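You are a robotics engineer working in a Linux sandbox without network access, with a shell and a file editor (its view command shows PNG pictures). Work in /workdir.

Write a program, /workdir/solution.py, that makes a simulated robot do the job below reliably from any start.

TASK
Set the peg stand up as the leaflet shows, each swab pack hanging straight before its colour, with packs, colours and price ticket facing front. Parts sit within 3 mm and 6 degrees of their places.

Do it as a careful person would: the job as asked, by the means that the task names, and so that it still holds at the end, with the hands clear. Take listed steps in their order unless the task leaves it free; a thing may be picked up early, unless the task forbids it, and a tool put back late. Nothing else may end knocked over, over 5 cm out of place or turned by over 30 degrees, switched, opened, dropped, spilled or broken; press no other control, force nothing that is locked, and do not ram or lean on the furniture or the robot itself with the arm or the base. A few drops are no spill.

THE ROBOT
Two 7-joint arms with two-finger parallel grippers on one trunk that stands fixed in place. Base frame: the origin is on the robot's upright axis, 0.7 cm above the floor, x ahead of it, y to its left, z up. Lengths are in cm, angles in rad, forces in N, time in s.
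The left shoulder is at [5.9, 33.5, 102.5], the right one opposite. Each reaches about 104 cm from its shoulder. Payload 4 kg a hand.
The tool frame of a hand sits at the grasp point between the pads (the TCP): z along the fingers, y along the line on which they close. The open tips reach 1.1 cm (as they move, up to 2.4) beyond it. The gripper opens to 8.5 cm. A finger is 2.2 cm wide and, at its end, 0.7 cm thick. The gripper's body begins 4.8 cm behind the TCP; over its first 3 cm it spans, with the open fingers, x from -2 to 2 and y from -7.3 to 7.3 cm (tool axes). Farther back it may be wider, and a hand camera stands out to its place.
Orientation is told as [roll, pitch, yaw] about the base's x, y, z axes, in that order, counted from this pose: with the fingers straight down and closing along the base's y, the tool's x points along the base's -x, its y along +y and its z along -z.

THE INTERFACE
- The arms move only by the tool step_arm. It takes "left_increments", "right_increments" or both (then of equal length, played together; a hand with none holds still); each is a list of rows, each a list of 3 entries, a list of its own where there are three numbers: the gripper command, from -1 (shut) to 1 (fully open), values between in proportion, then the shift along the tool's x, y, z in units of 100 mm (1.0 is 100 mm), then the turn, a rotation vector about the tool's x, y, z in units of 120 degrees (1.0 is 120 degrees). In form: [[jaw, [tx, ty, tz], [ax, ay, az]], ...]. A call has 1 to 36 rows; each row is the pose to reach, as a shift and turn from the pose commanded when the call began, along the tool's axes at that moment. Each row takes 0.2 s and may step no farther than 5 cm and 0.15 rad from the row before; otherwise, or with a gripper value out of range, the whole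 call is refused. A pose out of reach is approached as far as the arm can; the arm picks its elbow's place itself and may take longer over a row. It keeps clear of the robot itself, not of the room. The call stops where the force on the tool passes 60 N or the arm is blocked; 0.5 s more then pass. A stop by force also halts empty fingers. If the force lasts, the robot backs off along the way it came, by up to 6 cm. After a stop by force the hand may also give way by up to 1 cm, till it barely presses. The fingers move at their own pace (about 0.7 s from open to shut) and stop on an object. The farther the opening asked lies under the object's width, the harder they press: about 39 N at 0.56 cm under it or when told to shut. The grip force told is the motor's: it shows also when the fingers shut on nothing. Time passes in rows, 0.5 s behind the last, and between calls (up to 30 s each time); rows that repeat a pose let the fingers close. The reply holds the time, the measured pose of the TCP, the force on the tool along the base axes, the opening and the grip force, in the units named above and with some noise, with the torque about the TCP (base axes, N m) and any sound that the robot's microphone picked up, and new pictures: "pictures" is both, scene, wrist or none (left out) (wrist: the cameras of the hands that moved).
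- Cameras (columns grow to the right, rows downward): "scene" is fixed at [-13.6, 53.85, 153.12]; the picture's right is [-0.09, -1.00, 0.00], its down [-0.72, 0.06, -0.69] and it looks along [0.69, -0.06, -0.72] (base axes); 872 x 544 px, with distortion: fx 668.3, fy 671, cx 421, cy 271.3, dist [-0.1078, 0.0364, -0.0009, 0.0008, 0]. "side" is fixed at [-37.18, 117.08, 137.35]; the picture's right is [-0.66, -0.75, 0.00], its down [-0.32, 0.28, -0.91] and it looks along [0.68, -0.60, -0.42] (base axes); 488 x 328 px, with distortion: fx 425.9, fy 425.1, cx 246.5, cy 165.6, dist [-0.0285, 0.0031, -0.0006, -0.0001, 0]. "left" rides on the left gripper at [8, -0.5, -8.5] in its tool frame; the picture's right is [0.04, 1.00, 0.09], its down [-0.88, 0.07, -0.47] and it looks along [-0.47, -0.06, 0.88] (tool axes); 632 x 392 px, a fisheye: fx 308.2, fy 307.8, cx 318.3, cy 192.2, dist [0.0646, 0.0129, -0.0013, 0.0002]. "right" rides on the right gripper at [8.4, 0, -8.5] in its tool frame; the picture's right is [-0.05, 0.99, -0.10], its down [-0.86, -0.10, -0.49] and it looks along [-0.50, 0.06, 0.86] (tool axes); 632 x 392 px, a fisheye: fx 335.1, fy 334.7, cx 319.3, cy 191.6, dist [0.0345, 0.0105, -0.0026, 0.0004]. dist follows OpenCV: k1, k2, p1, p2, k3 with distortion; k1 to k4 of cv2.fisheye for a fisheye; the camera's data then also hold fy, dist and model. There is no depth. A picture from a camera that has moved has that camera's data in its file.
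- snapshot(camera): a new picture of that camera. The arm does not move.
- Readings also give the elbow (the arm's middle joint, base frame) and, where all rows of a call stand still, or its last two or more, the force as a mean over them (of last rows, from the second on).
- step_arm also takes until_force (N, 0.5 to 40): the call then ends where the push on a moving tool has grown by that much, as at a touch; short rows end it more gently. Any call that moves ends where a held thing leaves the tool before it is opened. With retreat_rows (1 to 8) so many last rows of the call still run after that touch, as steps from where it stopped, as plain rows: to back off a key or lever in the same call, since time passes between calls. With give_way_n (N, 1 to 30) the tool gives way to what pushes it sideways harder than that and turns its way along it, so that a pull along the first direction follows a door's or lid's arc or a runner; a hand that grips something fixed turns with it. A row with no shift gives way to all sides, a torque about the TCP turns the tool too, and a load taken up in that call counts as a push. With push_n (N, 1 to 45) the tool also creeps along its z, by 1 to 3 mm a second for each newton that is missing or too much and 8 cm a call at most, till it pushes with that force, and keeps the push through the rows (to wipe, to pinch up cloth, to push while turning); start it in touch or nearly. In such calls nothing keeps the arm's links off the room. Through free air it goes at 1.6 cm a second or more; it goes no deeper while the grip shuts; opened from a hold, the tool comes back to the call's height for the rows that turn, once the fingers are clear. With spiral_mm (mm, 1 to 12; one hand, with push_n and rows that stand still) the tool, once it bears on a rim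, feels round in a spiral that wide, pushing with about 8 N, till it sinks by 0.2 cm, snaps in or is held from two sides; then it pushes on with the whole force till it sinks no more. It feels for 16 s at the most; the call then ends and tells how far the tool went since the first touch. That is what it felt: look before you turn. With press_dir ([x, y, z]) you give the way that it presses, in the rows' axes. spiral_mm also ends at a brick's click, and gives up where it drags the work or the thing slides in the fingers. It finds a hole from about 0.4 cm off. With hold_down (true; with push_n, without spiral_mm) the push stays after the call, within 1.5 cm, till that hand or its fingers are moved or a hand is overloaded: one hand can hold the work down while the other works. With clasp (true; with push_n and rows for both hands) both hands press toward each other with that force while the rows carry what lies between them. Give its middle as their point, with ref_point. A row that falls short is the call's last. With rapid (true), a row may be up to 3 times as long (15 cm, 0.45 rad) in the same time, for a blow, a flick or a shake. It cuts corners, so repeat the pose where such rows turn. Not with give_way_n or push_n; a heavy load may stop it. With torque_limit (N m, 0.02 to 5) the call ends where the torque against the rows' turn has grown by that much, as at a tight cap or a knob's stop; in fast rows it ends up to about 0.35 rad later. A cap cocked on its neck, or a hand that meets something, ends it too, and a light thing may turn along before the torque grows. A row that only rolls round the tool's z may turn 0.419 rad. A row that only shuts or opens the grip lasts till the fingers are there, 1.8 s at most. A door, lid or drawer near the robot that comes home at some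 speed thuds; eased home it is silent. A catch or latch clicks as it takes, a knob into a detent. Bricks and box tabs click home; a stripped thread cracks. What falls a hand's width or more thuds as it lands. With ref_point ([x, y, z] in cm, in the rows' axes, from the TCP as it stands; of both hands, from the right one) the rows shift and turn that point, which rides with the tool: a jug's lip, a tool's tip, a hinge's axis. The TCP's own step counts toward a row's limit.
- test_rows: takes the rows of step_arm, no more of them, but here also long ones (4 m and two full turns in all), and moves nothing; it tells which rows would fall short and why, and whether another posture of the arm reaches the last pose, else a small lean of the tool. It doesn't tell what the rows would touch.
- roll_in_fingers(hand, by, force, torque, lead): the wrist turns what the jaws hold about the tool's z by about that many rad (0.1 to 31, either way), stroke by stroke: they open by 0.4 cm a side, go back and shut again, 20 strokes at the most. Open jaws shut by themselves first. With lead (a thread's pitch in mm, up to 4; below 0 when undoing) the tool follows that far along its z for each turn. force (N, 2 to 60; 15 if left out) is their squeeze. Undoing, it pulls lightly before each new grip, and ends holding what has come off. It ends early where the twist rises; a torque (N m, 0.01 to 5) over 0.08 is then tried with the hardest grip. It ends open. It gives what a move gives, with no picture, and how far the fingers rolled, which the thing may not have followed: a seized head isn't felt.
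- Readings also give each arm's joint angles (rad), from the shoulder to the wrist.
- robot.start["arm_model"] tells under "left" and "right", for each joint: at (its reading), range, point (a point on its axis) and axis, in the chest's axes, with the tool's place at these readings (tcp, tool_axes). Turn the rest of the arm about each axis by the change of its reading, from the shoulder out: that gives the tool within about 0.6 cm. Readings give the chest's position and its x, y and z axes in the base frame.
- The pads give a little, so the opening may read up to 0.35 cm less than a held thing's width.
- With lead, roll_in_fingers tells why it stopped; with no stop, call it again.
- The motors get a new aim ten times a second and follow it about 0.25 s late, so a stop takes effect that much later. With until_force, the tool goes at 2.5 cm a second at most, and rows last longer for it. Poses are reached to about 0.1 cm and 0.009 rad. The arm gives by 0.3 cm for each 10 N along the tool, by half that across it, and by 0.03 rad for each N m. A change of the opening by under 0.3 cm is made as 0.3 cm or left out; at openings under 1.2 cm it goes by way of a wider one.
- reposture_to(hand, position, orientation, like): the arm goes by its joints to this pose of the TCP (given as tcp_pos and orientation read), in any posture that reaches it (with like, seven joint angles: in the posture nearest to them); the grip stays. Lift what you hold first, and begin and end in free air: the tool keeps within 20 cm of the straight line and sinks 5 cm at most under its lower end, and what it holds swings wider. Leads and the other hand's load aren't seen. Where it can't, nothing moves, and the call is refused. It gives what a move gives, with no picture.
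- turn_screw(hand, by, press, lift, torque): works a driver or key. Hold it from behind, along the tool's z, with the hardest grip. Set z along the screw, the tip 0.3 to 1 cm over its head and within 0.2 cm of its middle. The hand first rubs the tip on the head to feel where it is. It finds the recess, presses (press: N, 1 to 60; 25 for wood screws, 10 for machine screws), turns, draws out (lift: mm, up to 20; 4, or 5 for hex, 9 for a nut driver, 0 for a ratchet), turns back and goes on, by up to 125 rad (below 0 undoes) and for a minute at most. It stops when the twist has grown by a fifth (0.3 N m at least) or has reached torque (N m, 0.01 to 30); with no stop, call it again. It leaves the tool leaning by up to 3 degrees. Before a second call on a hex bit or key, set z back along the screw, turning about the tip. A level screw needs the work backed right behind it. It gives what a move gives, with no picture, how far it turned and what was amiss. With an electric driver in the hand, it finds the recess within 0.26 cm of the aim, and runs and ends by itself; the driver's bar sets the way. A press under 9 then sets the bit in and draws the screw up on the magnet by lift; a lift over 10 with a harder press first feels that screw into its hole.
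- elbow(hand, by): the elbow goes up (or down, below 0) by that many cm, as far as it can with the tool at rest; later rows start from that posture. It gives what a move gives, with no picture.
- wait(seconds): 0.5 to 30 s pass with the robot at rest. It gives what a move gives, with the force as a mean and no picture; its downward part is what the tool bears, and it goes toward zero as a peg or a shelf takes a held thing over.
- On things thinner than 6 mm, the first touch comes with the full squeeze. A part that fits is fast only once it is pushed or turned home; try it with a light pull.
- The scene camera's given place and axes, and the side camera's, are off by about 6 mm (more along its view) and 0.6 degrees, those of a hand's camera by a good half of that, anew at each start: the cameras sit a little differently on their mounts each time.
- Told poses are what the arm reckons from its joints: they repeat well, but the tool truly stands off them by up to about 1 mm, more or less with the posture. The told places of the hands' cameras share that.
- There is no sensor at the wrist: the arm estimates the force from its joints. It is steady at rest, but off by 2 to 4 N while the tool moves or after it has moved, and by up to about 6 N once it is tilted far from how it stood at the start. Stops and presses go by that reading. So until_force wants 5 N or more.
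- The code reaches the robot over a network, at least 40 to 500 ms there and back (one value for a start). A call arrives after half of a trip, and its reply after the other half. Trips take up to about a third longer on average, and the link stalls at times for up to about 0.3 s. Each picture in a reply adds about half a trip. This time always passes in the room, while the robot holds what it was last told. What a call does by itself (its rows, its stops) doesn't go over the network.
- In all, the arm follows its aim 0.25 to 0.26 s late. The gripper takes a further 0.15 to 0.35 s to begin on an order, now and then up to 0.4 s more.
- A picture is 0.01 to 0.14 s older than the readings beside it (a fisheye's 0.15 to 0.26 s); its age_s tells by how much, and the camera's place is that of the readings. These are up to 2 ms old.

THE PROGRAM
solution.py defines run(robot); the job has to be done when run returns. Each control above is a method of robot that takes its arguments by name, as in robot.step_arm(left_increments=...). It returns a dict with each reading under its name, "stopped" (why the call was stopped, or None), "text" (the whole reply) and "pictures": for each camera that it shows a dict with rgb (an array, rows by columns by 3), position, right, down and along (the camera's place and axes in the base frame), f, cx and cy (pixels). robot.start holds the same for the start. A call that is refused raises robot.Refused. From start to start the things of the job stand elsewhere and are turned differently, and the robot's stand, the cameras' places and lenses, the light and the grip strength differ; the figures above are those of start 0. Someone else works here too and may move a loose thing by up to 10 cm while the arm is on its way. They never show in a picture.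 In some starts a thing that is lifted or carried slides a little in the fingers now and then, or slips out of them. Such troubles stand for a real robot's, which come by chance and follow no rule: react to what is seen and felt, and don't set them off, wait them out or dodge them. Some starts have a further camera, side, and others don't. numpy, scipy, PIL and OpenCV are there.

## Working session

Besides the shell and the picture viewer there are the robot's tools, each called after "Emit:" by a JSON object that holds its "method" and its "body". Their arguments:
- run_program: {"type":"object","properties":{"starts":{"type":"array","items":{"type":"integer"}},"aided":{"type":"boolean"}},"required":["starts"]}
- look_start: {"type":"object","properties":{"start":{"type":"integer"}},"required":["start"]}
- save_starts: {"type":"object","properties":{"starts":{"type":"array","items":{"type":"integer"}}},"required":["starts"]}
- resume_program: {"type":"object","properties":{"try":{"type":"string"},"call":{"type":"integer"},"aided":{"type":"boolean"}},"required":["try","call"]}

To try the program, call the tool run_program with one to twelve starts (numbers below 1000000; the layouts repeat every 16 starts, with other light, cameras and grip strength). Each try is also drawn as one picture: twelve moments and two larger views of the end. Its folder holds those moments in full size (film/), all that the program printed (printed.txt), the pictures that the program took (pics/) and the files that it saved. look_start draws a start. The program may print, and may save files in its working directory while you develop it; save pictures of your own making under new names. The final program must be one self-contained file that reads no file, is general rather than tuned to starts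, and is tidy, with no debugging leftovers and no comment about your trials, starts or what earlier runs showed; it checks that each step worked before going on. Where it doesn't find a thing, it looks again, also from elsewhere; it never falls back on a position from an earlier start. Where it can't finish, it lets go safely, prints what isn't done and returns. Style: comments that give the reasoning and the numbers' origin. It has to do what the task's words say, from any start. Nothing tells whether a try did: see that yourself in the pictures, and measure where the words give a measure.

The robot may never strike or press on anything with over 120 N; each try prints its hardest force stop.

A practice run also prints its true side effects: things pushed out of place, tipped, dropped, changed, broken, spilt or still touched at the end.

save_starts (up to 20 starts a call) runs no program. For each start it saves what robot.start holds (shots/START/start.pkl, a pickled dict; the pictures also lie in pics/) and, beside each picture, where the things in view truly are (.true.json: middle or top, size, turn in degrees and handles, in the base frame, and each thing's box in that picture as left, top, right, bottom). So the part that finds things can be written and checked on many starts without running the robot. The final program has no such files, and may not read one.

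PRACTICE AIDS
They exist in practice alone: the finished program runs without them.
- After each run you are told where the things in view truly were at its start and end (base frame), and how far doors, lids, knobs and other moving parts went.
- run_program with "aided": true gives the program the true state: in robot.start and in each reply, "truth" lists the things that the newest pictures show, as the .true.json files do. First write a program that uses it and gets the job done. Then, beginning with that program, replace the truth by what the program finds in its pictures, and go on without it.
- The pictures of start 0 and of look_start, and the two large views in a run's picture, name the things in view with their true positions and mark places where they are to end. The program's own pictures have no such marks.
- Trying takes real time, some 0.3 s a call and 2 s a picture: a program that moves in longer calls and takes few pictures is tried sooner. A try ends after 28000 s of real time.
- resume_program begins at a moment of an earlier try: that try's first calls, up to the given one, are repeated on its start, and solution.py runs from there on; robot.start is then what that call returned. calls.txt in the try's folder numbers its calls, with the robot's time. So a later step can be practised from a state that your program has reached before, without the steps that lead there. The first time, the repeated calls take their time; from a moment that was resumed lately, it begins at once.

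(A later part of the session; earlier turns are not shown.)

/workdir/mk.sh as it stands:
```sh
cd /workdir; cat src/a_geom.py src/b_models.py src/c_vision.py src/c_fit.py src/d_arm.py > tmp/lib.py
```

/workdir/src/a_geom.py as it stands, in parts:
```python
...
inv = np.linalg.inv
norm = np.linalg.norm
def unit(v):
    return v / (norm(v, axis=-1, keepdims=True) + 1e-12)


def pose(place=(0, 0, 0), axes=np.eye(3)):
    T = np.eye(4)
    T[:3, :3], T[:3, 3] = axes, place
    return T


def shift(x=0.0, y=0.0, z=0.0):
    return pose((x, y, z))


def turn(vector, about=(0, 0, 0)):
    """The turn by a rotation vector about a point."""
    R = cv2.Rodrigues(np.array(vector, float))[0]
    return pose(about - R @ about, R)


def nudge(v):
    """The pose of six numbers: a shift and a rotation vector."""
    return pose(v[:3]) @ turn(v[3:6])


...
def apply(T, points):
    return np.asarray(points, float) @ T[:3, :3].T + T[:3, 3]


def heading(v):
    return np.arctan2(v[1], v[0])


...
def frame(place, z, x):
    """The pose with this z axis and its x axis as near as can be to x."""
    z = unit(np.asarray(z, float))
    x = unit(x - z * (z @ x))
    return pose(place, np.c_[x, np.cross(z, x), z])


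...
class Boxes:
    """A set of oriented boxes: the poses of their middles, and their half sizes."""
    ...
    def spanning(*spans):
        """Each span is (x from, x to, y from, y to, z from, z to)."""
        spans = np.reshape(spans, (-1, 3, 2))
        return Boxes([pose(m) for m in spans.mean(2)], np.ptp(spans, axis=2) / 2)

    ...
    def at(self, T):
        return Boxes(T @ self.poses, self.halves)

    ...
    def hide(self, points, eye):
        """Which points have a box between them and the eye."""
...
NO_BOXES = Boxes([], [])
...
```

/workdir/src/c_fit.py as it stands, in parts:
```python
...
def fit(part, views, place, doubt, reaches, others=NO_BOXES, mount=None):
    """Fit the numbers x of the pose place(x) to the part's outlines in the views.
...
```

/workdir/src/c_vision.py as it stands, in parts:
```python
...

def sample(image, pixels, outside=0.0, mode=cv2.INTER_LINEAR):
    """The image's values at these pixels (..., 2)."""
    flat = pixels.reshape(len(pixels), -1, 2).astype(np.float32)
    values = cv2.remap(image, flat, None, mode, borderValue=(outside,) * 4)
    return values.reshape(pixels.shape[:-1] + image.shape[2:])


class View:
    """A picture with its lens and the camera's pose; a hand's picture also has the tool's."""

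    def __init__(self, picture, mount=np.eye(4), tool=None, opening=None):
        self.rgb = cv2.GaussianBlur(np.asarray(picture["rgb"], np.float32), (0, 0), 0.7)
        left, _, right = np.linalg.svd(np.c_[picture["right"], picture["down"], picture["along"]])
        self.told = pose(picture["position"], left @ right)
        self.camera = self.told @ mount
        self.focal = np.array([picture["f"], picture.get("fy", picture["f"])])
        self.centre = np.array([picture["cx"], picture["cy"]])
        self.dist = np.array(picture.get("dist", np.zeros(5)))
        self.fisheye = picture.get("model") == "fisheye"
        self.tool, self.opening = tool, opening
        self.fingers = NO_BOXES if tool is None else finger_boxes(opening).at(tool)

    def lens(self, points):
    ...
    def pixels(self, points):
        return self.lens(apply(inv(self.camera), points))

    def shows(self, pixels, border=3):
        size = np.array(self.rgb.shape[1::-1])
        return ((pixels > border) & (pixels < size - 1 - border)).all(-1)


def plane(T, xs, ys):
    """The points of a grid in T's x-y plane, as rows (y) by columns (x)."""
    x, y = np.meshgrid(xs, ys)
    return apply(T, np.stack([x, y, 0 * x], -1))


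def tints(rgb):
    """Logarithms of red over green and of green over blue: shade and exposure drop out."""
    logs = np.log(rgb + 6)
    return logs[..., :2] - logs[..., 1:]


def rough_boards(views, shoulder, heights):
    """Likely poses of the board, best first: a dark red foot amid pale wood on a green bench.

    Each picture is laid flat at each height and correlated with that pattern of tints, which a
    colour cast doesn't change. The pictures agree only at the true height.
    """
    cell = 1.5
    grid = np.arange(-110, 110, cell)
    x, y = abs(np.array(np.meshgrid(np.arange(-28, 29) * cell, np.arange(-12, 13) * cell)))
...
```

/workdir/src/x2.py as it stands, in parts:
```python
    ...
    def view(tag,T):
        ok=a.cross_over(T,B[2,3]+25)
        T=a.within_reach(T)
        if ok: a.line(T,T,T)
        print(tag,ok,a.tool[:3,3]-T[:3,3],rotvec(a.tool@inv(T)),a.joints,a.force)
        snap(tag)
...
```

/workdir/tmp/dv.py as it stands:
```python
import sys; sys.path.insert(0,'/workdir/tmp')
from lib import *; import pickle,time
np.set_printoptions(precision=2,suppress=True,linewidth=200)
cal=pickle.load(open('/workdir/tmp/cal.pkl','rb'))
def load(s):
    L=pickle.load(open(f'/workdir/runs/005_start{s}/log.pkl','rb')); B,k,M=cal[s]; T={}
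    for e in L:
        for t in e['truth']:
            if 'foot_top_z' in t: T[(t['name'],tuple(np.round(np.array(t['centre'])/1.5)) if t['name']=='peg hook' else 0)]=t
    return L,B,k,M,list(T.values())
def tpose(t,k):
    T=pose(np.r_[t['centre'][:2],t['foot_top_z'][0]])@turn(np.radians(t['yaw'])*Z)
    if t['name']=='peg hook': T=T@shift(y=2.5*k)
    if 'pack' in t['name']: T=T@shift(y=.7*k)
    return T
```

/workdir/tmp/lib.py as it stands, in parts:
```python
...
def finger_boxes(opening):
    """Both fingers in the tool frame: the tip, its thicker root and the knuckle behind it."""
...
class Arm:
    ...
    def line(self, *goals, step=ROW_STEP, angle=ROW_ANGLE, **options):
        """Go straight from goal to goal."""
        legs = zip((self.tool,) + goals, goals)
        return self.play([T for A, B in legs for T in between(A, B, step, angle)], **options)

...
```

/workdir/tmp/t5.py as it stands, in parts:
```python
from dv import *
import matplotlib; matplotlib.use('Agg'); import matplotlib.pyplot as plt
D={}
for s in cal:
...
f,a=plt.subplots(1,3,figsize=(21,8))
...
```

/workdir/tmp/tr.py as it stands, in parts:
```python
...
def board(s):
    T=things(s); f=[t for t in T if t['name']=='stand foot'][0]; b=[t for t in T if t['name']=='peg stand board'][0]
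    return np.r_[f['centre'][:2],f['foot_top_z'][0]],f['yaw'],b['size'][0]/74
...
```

View /workdir/tmp/a.png

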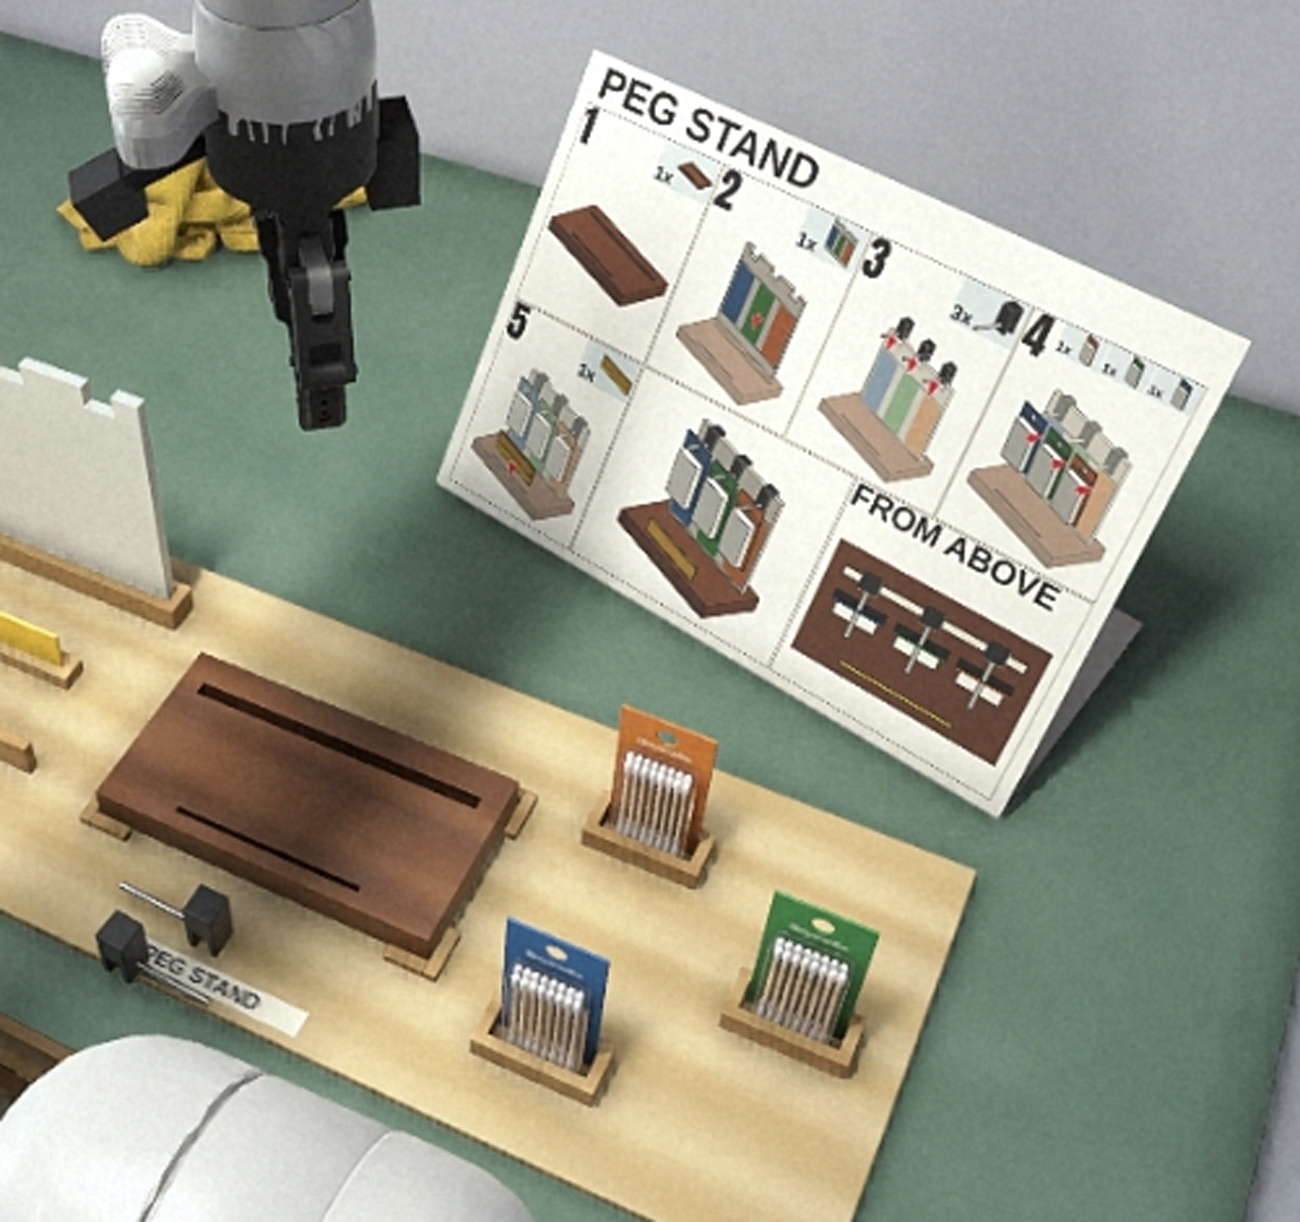

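```bash
cd /workdir && python - <<'E'
s=open('tmp/t5.py').read()
s=s.replace("import matplotlib; matplotlib.use('Agg'); import matplotlib.pyplot as plt\n","")
s=s[:s.index("f,a=plt")]+'''
C=dict(wood=(140,180,210),foot=(30,50,120),table=(200,200,0),black=(0,0,0),steel=(255,0,255),yellow=(0,220,220),white=(150,150,150),blue=(255,0,0),green=(0,160,0),orange=(0,100,255))
out=[]
for i,j in ((0,1),(0,2),(1,2)):
    im=np.full((750,620,3),255,np.uint8)
    for g in np.arange(-1.5,1.6,.25):
        cv2.line(im,(int(310+g*220),0),(int(310+g*220),750),(0,0,0) if g==0 else (225,)*3); cv2.line(im,(0,int(375-g*220)),(620,int(375-g*220)),(0,0,0) if g==0 else (225,)*3)
    for n,d in D.items():
        for p in np.concatenate(d): cv2.circle(im,(int(310+p[i]*220),int(375-p[j]*220)),1,C[n],-1)
    out.append(im)
cv2.imwrite('tmp/a.png',np.hstack(out))
for n,d in D.items(): print(n,np.quantile(np.concatenate(d),[.1,.5,.9],axis=0).T.ravel())
'''
open('tmp/t5.py','w').write(s)
E
python tmp/t5.py
```

```text
0 [229.81 209.46 210.81] [ 0.09 -0.01] [0.23 0.25] [0.14 0.25]
1 [181.28 176.27 170.73] [0.03 0.03] [0.12 0.28] [0.09 0.25]
2 [216.95 204.17 187.79] [0.06 0.08] [0.15 0.3 ] [0.09 0.22]
3 [221.31 199.14 191.58] [0.1  0.04] [0.22 0.25] [0.11 0.22]
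5 [228.19 215.77 205.5 ] [0.05 0.05] [0.15 0.19] [0.1  0.14]
6 [226.74 219.27 202.59] [0.03 0.08] [0.13 0.27] [0.1  0.19]
7 [146.86 139.16 132.16] [0.05 0.05] [0.14 0.26] [0.09 0.21]
8 [229.9  211.66 200.67] [0.08 0.05] [0.19 0.24] [0.11 0.19]
10 [251.31 251.49 232.35] [-0.    0.08] [0.08 0.35] [0.08 0.27]
11 [187.61 179.23 175.96] [0.04 0.02] [0.11 0.22] [0.07 0.21]
13 [208.8  204.18 182.96] [0.02 0.11] [0.12 0.32] [0.1  0.21]
14 [194.22 188.63 164.43] [0.03 0.13] [0.1  0.35] [0.07 0.21]
wood [ 0.07  0.1   0.2   0.14  0.21  0.29 -0.38  0.03  0.17]
foot [ 0.21  0.3   0.37  0.05  0.14  0.24 -0.81 -0.5  -0.3 ]
table [-0.24 -0.18 -0.13 -0.06  0.03  0.08 -0.32 -0.05  0.19]
white [-0.04 -0.02  0.01 -0.06 -0.02  0.01 -0.29  0.1   0.3 ]
black [-0.05 -0.01  0.12 -0.13 -0.06  0.16 -1.42 -0.97 -0.52]
steel [-0.09 -0.01  0.05 -0.09 -0.02  0.07 -0.41 -0.12  0.15]
blue [-0.44 -0.38 -0.29 -0.5  -0.41 -0.35 -0.93 -0.8  -0.51]
green [-0.65 -0.55 -0.38  0.22  0.41  0.5  -0.96 -0.72 -0.43]
orange [ 0.35  0.46  0.56  0.4   0.71  1.04 -0.63 -0.34 -0.18]
yellow [ 0.02  0.1   0.23  0.39  0.8   1.33 -0.44 -0.12  0.13]
```

View /workdir/tmp/a.png

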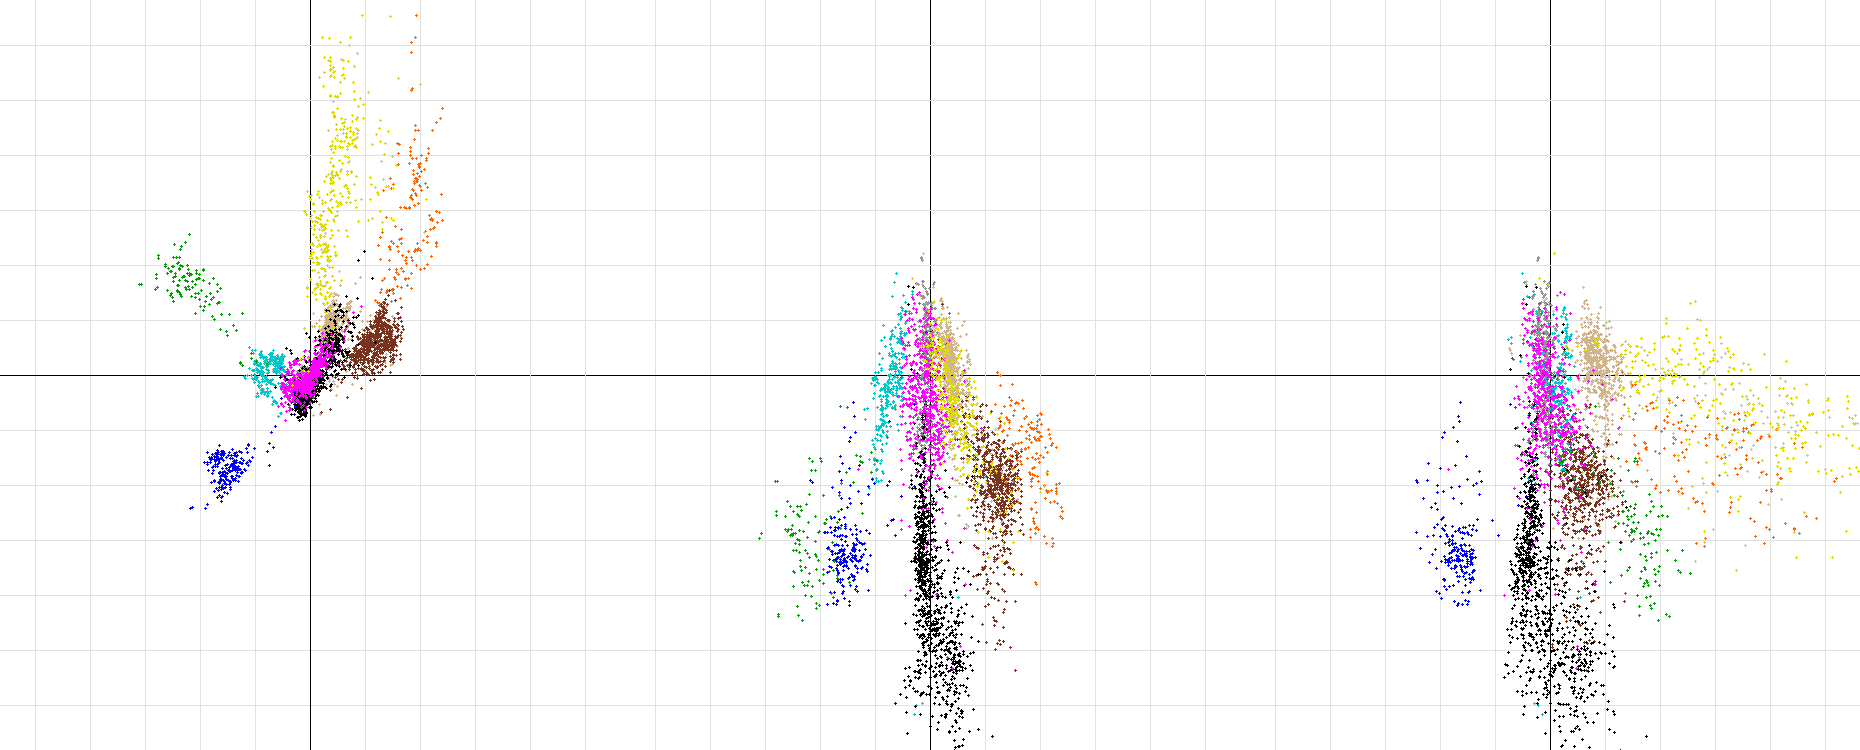

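```bash
cd /workdir && python - <<'E'
s=open('src/c_vision.py').read()
s=s.replace('''    def __init__(self, picture, mount=np.eye(4), tool=None, opening=None):
        self.rgb = cv2.GaussianBlur(np.asarray(picture["rgb"], np.float32), (0, 0), 0.7)
        left, _, right = np.linalg.svd(np.c_[picture["right"], picture["down"], picture["along"]])
        self.told = pose(picture["position"], left @ right)
        self.camera = self.told @ mount
''','''    def __init__(self, picture, tool=None, opening=None):
        self.rgb = cv2.GaussianBlur(np.asarray(picture["rgb"], np.float32), (0, 0), 0.7)
        left, _, right = np.linalg.svd(np.c_[picture["right"], picture["down"], picture["along"]])
        self.told = pose(picture["position"], left @ right)
''')
s=s.replace('''        self.tool, self.opening = tool, opening
        self.fingers = NO_BOXES if tool is None else finger_boxes(opening).at(tool)
''','''        self.tool = tool
        self.fingers = NO_BOXES if tool is None else finger_boxes(opening).at(tool)
        self.correct(np.eye(4), (200, 200, 200))

    def correct(self, mount, white):
        """Take in how the camera truly sits, and the colour in which it shows white paper."""
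        self.camera, self.white, self.maps = self.told @ mount, np.float32(white), {}
        return self
''')
s=s.replace('''        return ((pixels > border) & (pixels < size - 1 - border)).all(-1)
''','''        return ((pixels > border) & (pixels < size - 1 - border)).all(-1)

    def likeness(self, paint):
        if paint not in self.maps:
            self.maps[paint] = likeness(self.rgb * 200 / self.white, paint).astype(np.float32)
        return self.maps[paint]

    def paint_at(self, paint, points):
        """Two numbers for each point: its likeness to the paint and 1, or zeros if it is unseen."""
        if (paint, "seen") not in self.maps:
            seen = np.ones(self.rgb.shape[:2], np.float32)
            for corners in self.pixels(self.fingers.corners()).reshape(-1, 8, 2):
                cv2.fillConvexPoly(seen, cv2.convexHull(corners.astype(np.int32)), 0)
            self.maps[paint, "seen"] = np.dstack([self.likeness(paint) * seen, seen])
        return sample(self.maps[paint, "seen"], self.pixels(points))
''')
s=s.replace('''def rough_boards(''','''def likeness(rgb, paint):
    """How much these colours, with white paper at 200, look like a paint (about 0 to 1).

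    The limits lie between the tints measured on the parts and on what is round them: wood at
    (0.10, 0.21), the foot at (0.30, 0.14), the bench at (-0.18, 0.03), all greys near zero.
    """
    def ramp(value, none, full):
        return ((value - none) / (full - none)).clip(0, 1)

    red, yellow = np.moveaxis(tints(rgb), -1, 0)
    light = np.log((rgb.mean(-1) + 6) / 160)        # zero for the wood
    tinge = np.hypot(red + 0.015, yellow + 0.025)
    return {
        "brown": lambda: -np.log(rgb[..., 1] + 10),
        "slot": lambda: -np.log(rgb[..., 0] + 10),
        "white": lambda: ramp(tinge, 0.17, 0.05) * ramp(light, -1.3, -0.4),
        "steel": lambda: ramp(tinge, 0.17, 0.05) * ramp(light, -1.2, -0.5),
        # Deep shade takes on the tint of what lights it, so the darker, the more tinge is allowed.
        "black": lambda: ramp(light, 0.1, -1.1) * ramp(tinge + 0.2 * np.minimum(light + 0.6, 0),
                                                      0.24, 0.12),
        "blue": lambda: ramp(yellow, -0.1, -0.35) * ramp(red, -0.05, -0.25),
        "green": lambda: ramp(yellow - red, 0.35, 0.8) * ramp(red, -0.1, -0.3),
        "orange": lambda: ramp(yellow + red, 0.55, 1.0) * ramp(red, 0.2, 0.35),
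        "yellow": lambda: ramp(yellow - 1.5 * red, 0.12, 0.5) * ramp(abs(red - 0.11), 0.28, 0.17),
    }[paint]()


def rough_boards(''')
s=s.replace('''    flat = pixels.reshape(len(pixels), -1, 2).astype(np.float32)
    values = cv2.remap(image, flat, None, mode, borderValue=(outside,) * 4)
''','''    flat = pixels.reshape(len(pixels), -1, 2).astype(np.float32)
    values = cv2.remap(image, flat, None, cv2.INTER_LINEAR)
''').replace("def sample(image, pixels, outside=0.0, mode=cv2.INTER_LINEAR):","def sample(image, pixels):")
open('src/c_vision.py','w').write(s)
E
sh mk.sh; cat >> tmp/dv.py <<'E'
def views(L,B,k,M):
    V=[View(e['pic'],e['tool'],e['w']).correct(M,(200,)*3) for e in L]
    P=plane(B,np.arange(-5,5,.2)*k,np.arange(-12.8,-11.4,.2)*k).reshape(-1,3)
    lab=np.concatenate([sample(v.rgb,v.pixels(P)) for v in V[:4]]); w=np.median(lab[lab[:,2]>np.quantile(lab[:,2],.6)],0)
    return [v.correct(M,w) for v in V]
def tile(ims,cols,out):
    ims=list(ims)
    while len(ims)%cols: ims.append(ims[0]*0)
    cv2.imwrite(out,np.vstack([np.hstack(ims[i:i+cols]) for i in range(0,len(ims),cols)]))
E
cat > tmp/t6.py <<'E'
from dv import *
ims=[]
for s in (0,5,7,10):
    L,B,k,M,T=load(s); V=views(L,B,k,M); v=V[0]
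    seen=v.paint_at('black',np.zeros((1,3))); seen=v.maps['black','seen'][...,1:]
    a=v.rgb[...,::-1]*200/v.white[::-1]*(.6+.4*seen)+(1-seen)*(0,0,60)
    c=sum(v.likeness(p)[...,None]*np.array(col) for p,col in dict(blue=(255,0,0),green=(0,255,0),orange=(0,100,255),yellow=(0,255,255)).items())
    for im in (a,c,v.likeness('white')[...,None]*np.ones(3)*255,v.likeness('black')[...,None]*np.ones(3)*255): ims.append(cv2.resize(im.clip(0,255).astype(np.uint8),None,fx=.75,fy=.75,interpolation=cv2.INTER_AREA))
tile(ims,4,'tmp/a.jpg')
E
python tmp/t6.py
```

```text
(no output)
```

View /workdir/tmp/a.jpg

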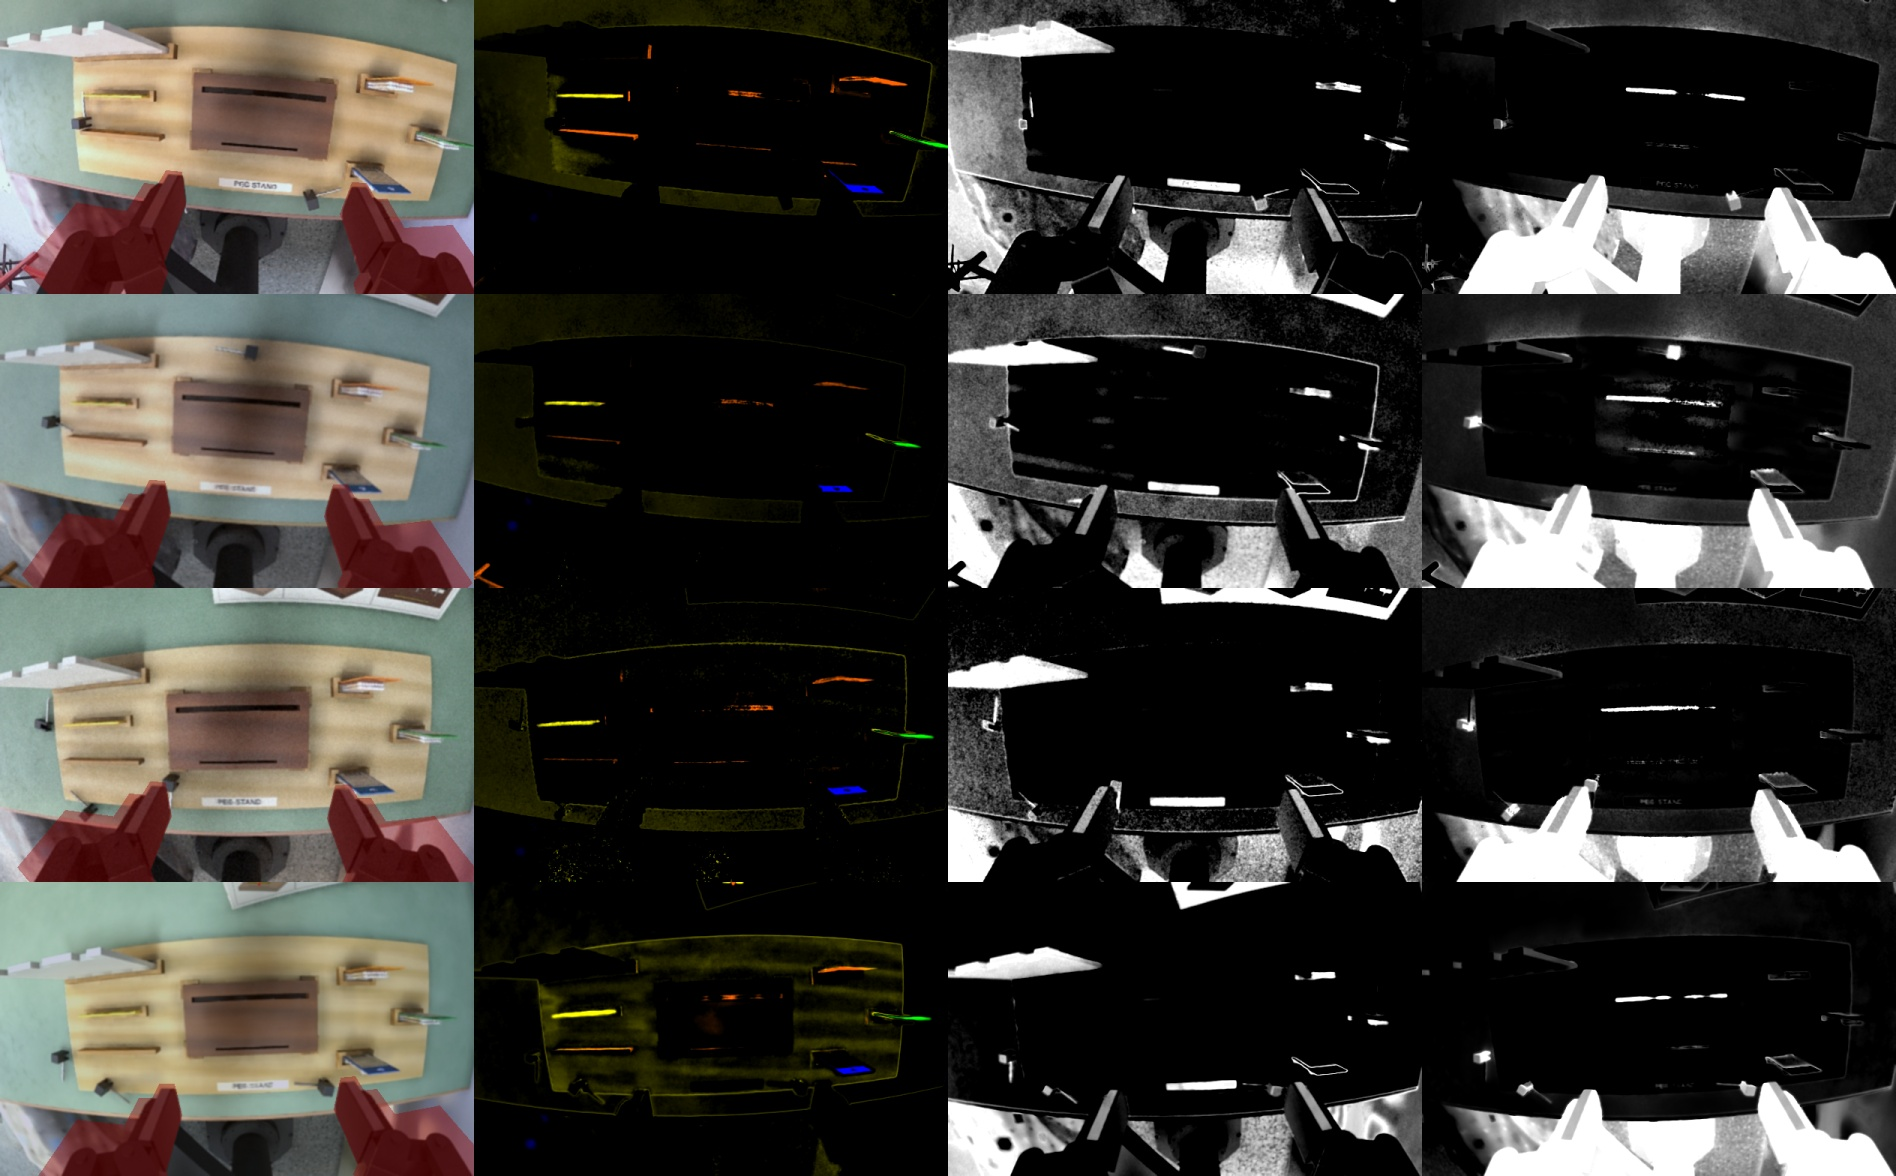

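```bash
cd /workdir && cat > src/b_models.py <<'E'
# ---------------------------------------------------------------- the kit
# Sizes are measured on the kit at full size; a kit may be some percent smaller throughout.
# A part's frame has its origin amid its underside, its front toward -y and z up. The board's
# frame is that of the foot, which lies between stops amid the board.

FOOT_TOP, BOARD_THICKNESS = 2.6, 0.9
PANEL_Y, TICKET_Y = 3.5, -4.8           # the middles of the two slots
NOTCHES = (-6.6, 0.0, 6.6)
NOTCH_FLOOR, HOOK_SLOT = 17.4, 1.8      # over the panel's and the hook's underside
PEG = np.array([(0, -0.94, 0.9), (0, -5.95, 1.25)])     # root and tip
PEG_RADIUS, PACK_HOLE = 0.25, 9.9
COLOURS = ("blue", "green", "orange")
QUARTER = np.pi / 2


class Part:
    """A thing made of boxes in one or more paints, with points along its edges.

    stances are the turns in which it may rest, each with the height at which its paint shows best.
    """

    def __init__(self, name, scale, step, stances=(), peg=False, clear=(), **spans):
        self.name, self.paint = name, next(iter(spans))
        painted = {paint: Boxes.spanning(*np.multiply(s, scale)) for paint, s in spans.items()}
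        self.boxes = self.solid = sum(painted.values(), Boxes.spanning(*np.multiply(clear, scale)))
        edges = [(*edge, 0.0, paint) for paint in painted for edge in painted[paint].edges(step)]
        if peg:
            root, tip = PEG * scale
            edges += [(p, side * unit(tip - root), side * np.array([X, Z]), PEG_RADIUS * scale, "steel")
                      for p in np.linspace(root, tip, 14)[1:-1] for side in (-1, 1)]
            self.solid += Boxes(frame((root + tip) / 2, tip - root, X),
                                [PEG_RADIUS] * 2 + [norm(tip - root) / 2])
        self.points, self.along, self.faces, self.radius, self.paints = map(np.array, zip(*edges))
        self.size = np.ptp(self.boxes.corners(), axis=0)
        self.middle = Z * self.size[2] / 2
        self.stances = [(self.resting(turn(spin)), height * scale) for spin, height in stances]

    def resting(self, spin):
        """The pose with this turn, the middle over the origin and the lowest corner level with it."""
        T = spin @ pose(-self.middle)
        return shift(z=-self.solid.at(T).corners()[:, 2].min()) @ T

    def outline(self, eye):
        """Points on the outlines seen from there, their lines, their ways outward, their paints."""
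        sight = eye - self.points
        rounded = self.radius > 0
        outward = np.where(rounded[:, None], unit(np.cross(self.along, sight)), self.faces.sum(1))
        points = self.points + outward * self.radius[:, None]
        seen = rounded | ((self.faces @ sight[..., None] > 0).sum((1, 2)) == 1)
        seen &= ~self.boxes.hide(points + 0.02 * outward, eye)
        return points[seen], self.along[seen], outward[seen], self.paints[seen]


class Kit:
    """The parts, and the fittings of the board, at one scale."""

    def __init__(self, scale):
        self.scale = scale
        on_top = (FOOT_TOP, FOOT_TOP + 0.01)
        self.foot = Part("foot", scale, 0.9, brown=[(-11, 11, -6, 6, 0, FOOT_TOP)],
                         slot=[(-9.54, 9.54, PANEL_Y - 0.44, PANEL_Y + 0.44, *on_top),
                               (-6.04, 6.04, TICKET_Y - 0.19, TICKET_Y + 0.19, *on_top)])
        teeth = np.r_[-9.5, np.add.outer(NOTCHES, (-1.05, 1.05)).ravel(), 9.5].reshape(-1, 2)
        self.panel = Part("panel", scale, 0.5, [(0 * X, 16.5)],
                          white=[(-9.5, 9.5, -0.4, 0.4, 0, NOTCH_FLOOR)]
                          + [(*x, -0.4, 0.4, NOTCH_FLOOR, 19) for x in teeth])
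        self.hook = Part("hook", scale, 0.3, peg=True,
                         stances=[(QUARTER * v, 1.4) for v in (0 * X, Y, -Y, -X, 2 * X)],
                         black=[(-1, 1, -0.94, 0.94, HOOK_SLOT, 3.8), (-1, 1, 0.44, 0.94, 0, HOOK_SLOT),
                                (-1, 1, -0.94, -0.44, 0, HOOK_SLOT)])
        self.packs = {colour: Part(colour + " pack", scale, 0.4, [(0 * X, 9.7)],
                                   clear=[(-2.2, 2.2, -1.5, -0.1, 0.4, 8.2)],
                                   **{colour: [(-2.8, 2.8, -0.1, 0.1, 0, 11.2)]}) for colour in COLOURS}
        self.ticket = Part("ticket", scale, 0.4, [(0 * X, 2.8)], yellow=[(-6, 6, -0.15, 0.15, 0, 4)])
        # Middle, half size and height of: the racks of panel and ticket, the hooks' rail, the
        # packs' holders and the stops round the foot.
        fittings = [(-25, 9.5, 10.3, 1.15, 2), (-25, 2, 6.8, 0.95, 1.2), (-25, -5, 8.5, 0.4, 2.6),
                    (19, 6.8, 3.6, 1.55, 2), (19, -8.2, 3.6, 1.55, 2), (30.5, -0.7, 3.6, 1.55, 2),
                    (0, 0, 11.9, 6.9, 0.7)]
        self.fittings = self.foot.boxes + Boxes.spanning(
            *scale * np.array([(x - a, x + a, y - b, y + b, 0, h) for x, y, a, b, h in fittings]))
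        self.ground = Boxes.spanning(scale * np.array([-37, 37, -14, 14, -5, 0]),
                                     (-200, 200, -30, 200, -50, -BOARD_THICKNESS * scale))

    def floor(self, points):
        """The height of the bench, the board or the foot under these points of the board's frame."""
        x, y = abs(np.moveaxis(points, -1, 0)[:2]) / self.scale
        return self.scale * (FOOT_TOP * ((x < 11) & (y < 6)) - BOARD_THICKNESS * ((x > 37) | (y > 14)))


E
cat > src/c_find.py <<'E'
def cover(part, views, poses):
    """For each pose: how much more of the part's paints lies just inside its edges than outside."""
    scores = []
    for paint in sorted(set(part.paints)):
        some = np.flatnonzero(part.paints == paint)
        some = some[np.linspace(0, len(some) - 1, min(len(some), 48)).astype(int)]
        outward = part.faces[some].sum(1)
        inset = np.minimum(0.3, part.size / 2) * (part.radius[some, None] == 0)
        probes = np.r_[part.points[some] - inset * outward, part.points[some] + 0.7 * outward]
        points = (probes @ poses[:, :3, :3].swapaxes(1, 2) + poses[:, None, :3, 3])
        sums = sum(view.paint_at(paint, points) for view in views).reshape(len(poses), 2, -1, 2).sum(2)
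        inside, outside = (sums[..., 0] / (sums[..., 1] + 0.3 * len(some))).T
        scores.append(inside - outside)
    return np.mean(scores, 0)


def spots(paint, views, points, cell, most):
    """The grid points at which all views show the paint, while the surroundings don't."""
    like, seen = np.moveaxis([view.paint_at(paint, points) for view in views], -1, 0)
    agreed = (np.sqrt(like).sum(0) / (seen.sum(0) + 0.3)) ** 2 * (seen.sum(0) > 1.5)
    blob = ndimage.gaussian_filter(agreed, 0.6 / cell) - ndimage.gaussian_filter(agreed, 2.5 / cell)
    peaks = (blob == ndimage.maximum_filter(blob, int(3 / cell))) & (blob > max(0.02, blob.max() / 4))
    return points[peaks][np.argsort(-blob[peaks])[:most]]


def search(part, views, T):
    """The best covered pose near T, turned any way about the vertical: the best of many random
    poses are kept and scattered again, more narrowly each time."""
    random = np.random.default_rng(0)
    poses = np.array([T @ pose(part.middle)])
    for keep, each, wide, spin in ((1, 1500, 0.35, 9), (60, 12, 0.15, 0.12), (30, 14, 0.07, 0.06),
                                   (15, 20, 0.03, 0.02)):
        poses = np.repeat(poses[:keep], each, 0)
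        noise = random.normal(size=(len(poses), 5)) * (np.arange(len(poses)) % each > 0)[:, None]
        poses[:, :3, :3] = Rotation.from_rotvec(noise[:, 3:4] * spin * Z).as_matrix() @ poses[:, :3, :3]
        poses[:, :3, 3] += wide * (noise[:, :3] * 1.2 + noise[:, 4:] * poses[:, :3, 0] * (part.size[0] - 2))
        poses = poses[np.argsort(-cover(part, views, poses))]
    return poses[0] @ pose(-part.middle)


def refine(part, views, T, others, doubt=(0.5, 0.5, 0.5, 0.1, 0.1, 0.1), reaches=(8, 5, 3, 2)):
    """T fitted to the part's outlines, and the share of them that fits."""
    def place(x):
        return T @ pose(part.middle) @ nudge(x) @ pose(-part.middle)

    x, share = fit(part, views, place, doubt, reaches, others)
    return place(x), share


E
sed -i 's#src/c_fit.py#src/c_fit.py src/c_find.py#' mk.sh; sh mk.sh
cat > tmp/t7.py <<'E'
from dv import *
def find(part,V,B,kit,others,most):
    out=[]
    G=plane(np.eye(4),np.arange(-58,45,.4),np.arange(-22,24,.4)); G[...,2]=kit.floor(G)
    for h in {h for _,h in part.stances}:
        for p in spots(part.paint,V,apply(B,G+h*Z),.4,most):
            c=[]
            near=sorted([v for v in V if v.paint_at(part.paint,p[None])[0,1]>.5],key=lambda v:norm(v.camera[:3,3]-p))[:4]
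            for i,(S,hh) in enumerate(part.stances):
                T=search(part,near,pose(p-h*Z)@S); T,q=refine(part,near,T,others); c.append((cover(part,near,T[None])[0],q,i,T))
            c.sort(key=lambda c:-c[0]*c[1]); out.append(c)
    return out
for s in map(int,sys.argv[1:]):
    L,B,k,M,T=load(s); V=views(L,B,k,M)[:7]; kit=Kit(k); others=kit.fittings.at(B); print('start',s)
    for part,name,most in [(kit.panel,'back panel',2),(kit.hook,'peg hook',6),(kit.ticket,'price ticket',2)]+[(kit.packs[c],c+' swab pack',2) for c in COLOURS]:
        t0=time.time()
        for n,c in enumerate(sorted(find(part,V,B,kit,others,most),key=lambda c:-c[0][0]*c[0][1])):
            cv,q,i,P=c[0]; C=part.solid.corners(); mid=apply(P,(C.min(0)+C.max(0))/2)
            t=min([t for t in T if t['name']==name],key=lambda t:norm(t['centre']-mid))
            print(' ',name,'cov %.2f q %.2f'%(cv,q),i,'next',['%.2f/%.2f'%d[:2] for d in c[1:2]],mid-t['centre'],'yaw %.0f %.0f'%(np.degrees(heading(P[:3,0])),t['yaw']),'tilt %.0f %s'%(np.degrees(np.arccos(P[2,2])),t.get('tilt')),'%.1fs'%(time.time()-t0))
            if part is kit.panel and n==0: others=others+part.boxes.at(P)
E
python tmp/t7.py 0 5 7
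```

```text
start 0
  back panel cov 0.28 q 0.85 0 next [] [-0.05 -0.   -0.02] yaw -49 131 tilt 0 0 0.3s
  back panel cov 0.00 q 0.08 0 next [] [ 31.4  -18.6   -0.84] yaw -53 131 tilt 2 0 0.3s
  peg hook cov 0.45 q 0.91 0 next ['0.24/0.59'] [ 0.06 -0.01 -0.05] yaw -29 -29 tilt 2 0 3.3s
  peg hook cov 0.38 q 0.82 0 next ['0.22/0.33'] [0.06 0.05 0.09] yaw 64 63 tilt 3 0 3.3s
  peg hook cov 0.44 q 0.70 0 next ['0.35/0.54'] [-0.13  0.05 -0.17] yaw 132 130 tilt 3 0 3.3s
  peg hook cov 0.21 q 0.33 0 next ['0.20/0.32'] [-8.88  4.01 -2.17] yaw -145 -29 tilt 16 0 3.3s
  peg hook cov 0.17 q 0.33 3 next ['0.15/0.32'] [ 1.92 -7.55  0.43] yaw 41 -29 tilt 87 0 3.3s
  peg hook cov 0.22 q 0.20 2 next ['0.14/0.27'] [-14.08 -11.31  -2.49] yaw 20 130 tilt 74 0 3.3s
  price ticket cov 0.49 q 0.95 0 next [] [-0.22  0.07  0.19] yaw -49 131 tilt 1 0 0.3s
  price ticket cov 0.48 q 0.95 0 next [] [-0.22  0.08  0.2 ] yaw 131 131 tilt 1 0 0.3s
  blue swab pack cov 0.17 q 0.62 0 next [] [-0.03 -0.05 -0.03] yaw -50 -49 tilt 3 0 0.3s
  blue swab pack cov 0.16 q 0.62 0 next [] [-0.08 -0.1  -0.02] yaw -49 -49 tilt 4 0 0.3s
  green swab pack cov 0.18 q 0.87 0 next [] [ 1.12  0.74 -0.14] yaw 130 -49 tilt 3 0 0.2s
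  green swab pack cov 0.09 q 0.30 0 next [] [-28.8   48.44   0.55] yaw -69 -49 tilt 0 0 0.2s
  orange swab pack cov 0.29 q 0.89 0 next [] [ 0.17  0.02 -0.04] yaw -49 -49 tilt 1 0 0.2s
start 5
  back panel cov 0.35 q 0.77 0 next [] [ 0.02  0.11 -0.01] yaw 130 129 tilt 0 0 0.2s
  back panel cov 0.10 q 0.11 0 next [] [ 38.08 -21.53   0.24] yaw 50 129 tilt 2 0 0.2s
  peg hook cov 0.69 q 0.85 0 next ['0.60/0.67'] [ 0.02  0.19 -0.11] yaw -148 -148 tilt 3 0 3.1s
  peg hook cov 0.45 q 0.82 0 next ['0.42/0.56'] [-0.05  0.05 -0.13] yaw 24 24 tilt 4 4 3.1s
  peg hook cov 0.46 q 0.65 0 next ['0.40/0.51'] [0.8  0.63 0.74] yaw -137 -73 tilt 11 90 3.1s
  peg hook cov 0.20 q 0.29 0 next ['0.16/0.32'] [-16.21  -6.82  -1.61] yaw -150 24 tilt 21 4 3.1s
  peg hook cov 0.18 q 0.28 0 next ['0.14/0.28'] [ -0.82 -29.8   -1.27] yaw 19 -148 tilt 1 0 3.1s
  peg hook cov 0.12 q 0.25 3 next ['0.12/0.18'] [ 12.72 -19.83   2.79] yaw -138 -73 tilt 86 90 3.1s
  price ticket cov 0.30 q 0.78 0 next [] [-0.1   0.12 -1.28] yaw 129 129 tilt 6 0 0.2s
  price ticket cov 0.29 q 0.77 0 next [] [-0.11  0.11 -1.28] yaw 129 129 tilt 7 0 0.2s
  blue swab pack cov 0.12 q 0.55 0 next [] [ 0.9   0.7  -0.31] yaw 129 -51 tilt 4 0 0.2s
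  blue swab pack cov 0.12 q 0.54 0 next [] [ 0.89  0.71 -0.29] yaw 129 -51 tilt 4 0 0.2s
  green swab pack cov 0.13 q 0.68 0 next [] [ 0.91  0.97 -0.01] yaw 128 -51 tilt 2 0 0.1s
  orange swab pack cov 0.16 q 0.77 0 next [] [0.02 0.26 0.05] yaw -51 -51 tilt 1 0 0.2s
  orange swab pack cov 0.12 q 0.14 0 next [] [-28.08  38.91  -0.45] yaw 156 -51 tilt 1 0 0.2s
start 7
  back panel cov 0.36 q 0.85 0 next [] [-0.08  0.01 -0.08] yaw -43 136 tilt 0 0 0.2s
  back panel cov 0.33 q 0.85 0 next [] [-0.12  0.04 -0.07] yaw 136 136 tilt 0 0 0.2s
  peg hook cov 0.53 q 0.74 0 next ['0.31/0.48'] [-0.06  0.11  0.09] yaw -53 -53 tilt 3 0 3.0s
  peg hook cov 0.53 q 0.70 0 next ['0.46/0.52'] [ 0.    0.04 -0.18] yaw -177 -179 tilt 2 2 3.0s
  peg hook cov 0.59 q 0.62 0 next ['0.60/0.52'] [ 0.47 -0.71  0.84] yaw 123 -111 tilt 8 90 3.0s
  peg hook cov 0.20 q 0.38 0 next ['0.13/0.37'] [  4.21 -16.6   -2.49] yaw -141 -53 tilt 27 0 3.0s
  peg hook cov 0.19 q 0.30 0 next ['0.14/0.28'] [-4.72 -8.13 -2.52] yaw -143 -53 tilt 23 0 3.0s
  peg hook cov 0.13 q 0.41 3 next ['0.08/0.33'] [ 23.24 -18.77   0.97] yaw -121 -53 tilt 93 0 3.0s
  price ticket cov 0.55 q 0.95 0 next [] [-0.05  0.07  0.27] yaw -44 136 tilt 1 0 0.2s
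  price ticket cov 0.52 q 0.99 0 next [] [-0.04  0.07  0.1 ] yaw -43 136 tilt 1 0 0.2s
  blue swab pack cov 0.24 q 0.58 0 next [] [-0.61 -0.4   0.95] yaw -43 -44 tilt 13 0 0.2s
  blue swab pack cov 0.17 q 0.54 0 next [] [ 0.26  0.59 -0.44] yaw 138 -44 tilt 8 0 0.2s
  green swab pack cov 0.33 q 0.82 0 next [] [-0.31  0.1   1.09] yaw -44 -44 tilt 5 0 0.2s
  green swab pack cov 0.10 q 0.20 0 next [] [-30.94  44.02  -0.83] yaw 118 -44 tilt 0 0 0.2s
  orange swab pack cov 0.22 q 0.73 0 next [] [ 0.9   1.08 -0.11] yaw 136 -44 tilt 1 0 0.2s
  orange swab pack cov 0.23 q 0.73 0 next [] [ 0.9   1.08 -0.09] yaw 136 -44 tilt 1 0 0.2s
```

```bash
cd /workdir && cat >> tmp/dv.py <<'E'
def crop(v,part,Ts,half=50,k=4,cols=((0,255,0),(0,0,255),(255,255,0)),centre=None):
    c=v.pixels(apply(Ts[0],part.solid.corners().mean(0) if centre is None else centre)[None])[0]
    A=np.array([[k,0,k*(half-c[0])],[0,k,k*(half-c[1])]]); im=cv2.warpAffine((255*(v.rgb*200/v.white/255).clip(0,1)**.7).astype(np.uint8)[:,:,::-1],A,(2*half*k,)*2,flags=cv2.INTER_CUBIC)
    for T,col in zip(Ts,cols):
        P=part.outline(apply(inv(T),v.camera[:3,3]))[0]
        for p in v.pixels(apply(T,P)): cv2.circle(im,tuple(np.int32((A@np.r_[p,1])*16)),20,col,-1,cv2.LINE_AA,4)
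    return im
E
cat > tmp/t8.py <<'E'
from dv import *
ims=[]
for s in cal:
    L,B,k,M,T=load(s); V=views(L,B,k,M); kit=Kit(k); others=kit.fittings.at(B); part=kit.hook
    for t in T:
        if t['name']!='peg hook' or t['tilt']<10: continue
        c=np.array(t['centre']); near=sorted([v for v in V if v.paint_at(part.paint,c[None])[0,1]>.5],key=lambda v:norm(v.camera[:3,3]-c))[:3]
        G=plane(pose(apply(inv(B),c)),np.arange(-5,5,.4),np.arange(-5,5,.4)); G[...,2]=kit.floor(G)
        p=spots('black',near,apply(B,G+1.4*Z),.4,1)[0]; C=[]
        for i,(S,h) in enumerate(part.stances):
            P0=search(part,near,pose(p-h*Z)@S); P,q=refine(part,near,P0,others); C.append((cover(part,near,P[None])[0],q,i,P,cover(part,near,P0[None])[0],part.solid.at(inv(B)@P).corners()[:,2].min()))
        C.sort(key=lambda c:-c[0]*c[1]); print(s,t['tilt'],['%d: %.2f>%.2f/%.2f z%.1f'%(c[2],c[4],c[0],c[1],c[5]) for c in C])
        ims+=[crop(v,part,[C[0][3]],k=3) for v in near]
tile(ims,6,'tmp/a.jpg')
E
python tmp/t8.py
```

```text
2 90 ['0: 0.26>0.42/0.39 z-1.6', '4: 0.31>0.31/0.32 z-0.7', '2: 0.24>0.20/0.41 z-1.0', '3: 0.07>0.10/0.19 z-0.9', '1: 0.08>0.08/0.18 z-1.0']
5 90 ['0: 0.23>0.56/0.58 z-1.2', '4: 0.23>0.43/0.49 z-1.1', '2: 0.10>0.11/0.38 z-0.9', '3: -0.04>0.09/0.43 z-1.1', '1: 0.10>0.10/0.31 z-0.8']
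6 90 ['0: 0.38>0.56/0.53 z-0.9', '4: 0.26>0.48/0.38 z-1.0', '2: 0.21>0.22/0.52 z-0.9', '3: 0.10>0.12/0.25 z-1.2', '1: 0.11>0.09/0.23 z-1.7']
6 90 ['0: 0.24>0.47/0.43 z-1.3', '4: 0.20>0.22/0.31 z-0.9', '3: 0.09>0.12/0.19 z-1.6', '2: 0.08>0.09/0.25 z-1.3', '1: 0.03>0.03/0.36 z-1.0']
7 90 ['0: 0.41>0.60/0.57 z-1.5', '4: 0.26>0.32/0.38 z-0.5', '2: 0.18>0.22/0.49 z-1.1', '1: 0.13>0.16/0.29 z-1.1', '3: 0.08>0.15/0.27 z-1.1']
14 90 ['0: 0.30>0.60/0.43 z-1.6', '4: 0.23>0.43/0.42 z-1.4', '2: 0.20>0.21/0.43 z-1.2', '3: 0.02>0.19/0.30 z-1.2', '1: 0.06>0.10/0.20 z-1.3']
14 90 ['0: 0.13>0.40/0.35 z-1.5', '4: 0.15>0.17/0.25 z-0.8', '1: -0.03>0.10/0.27 z-1.6', '3: 0.10>0.16/0.15 z-1.5', '2: -0.00>0.05/0.23 z-1.5']
```

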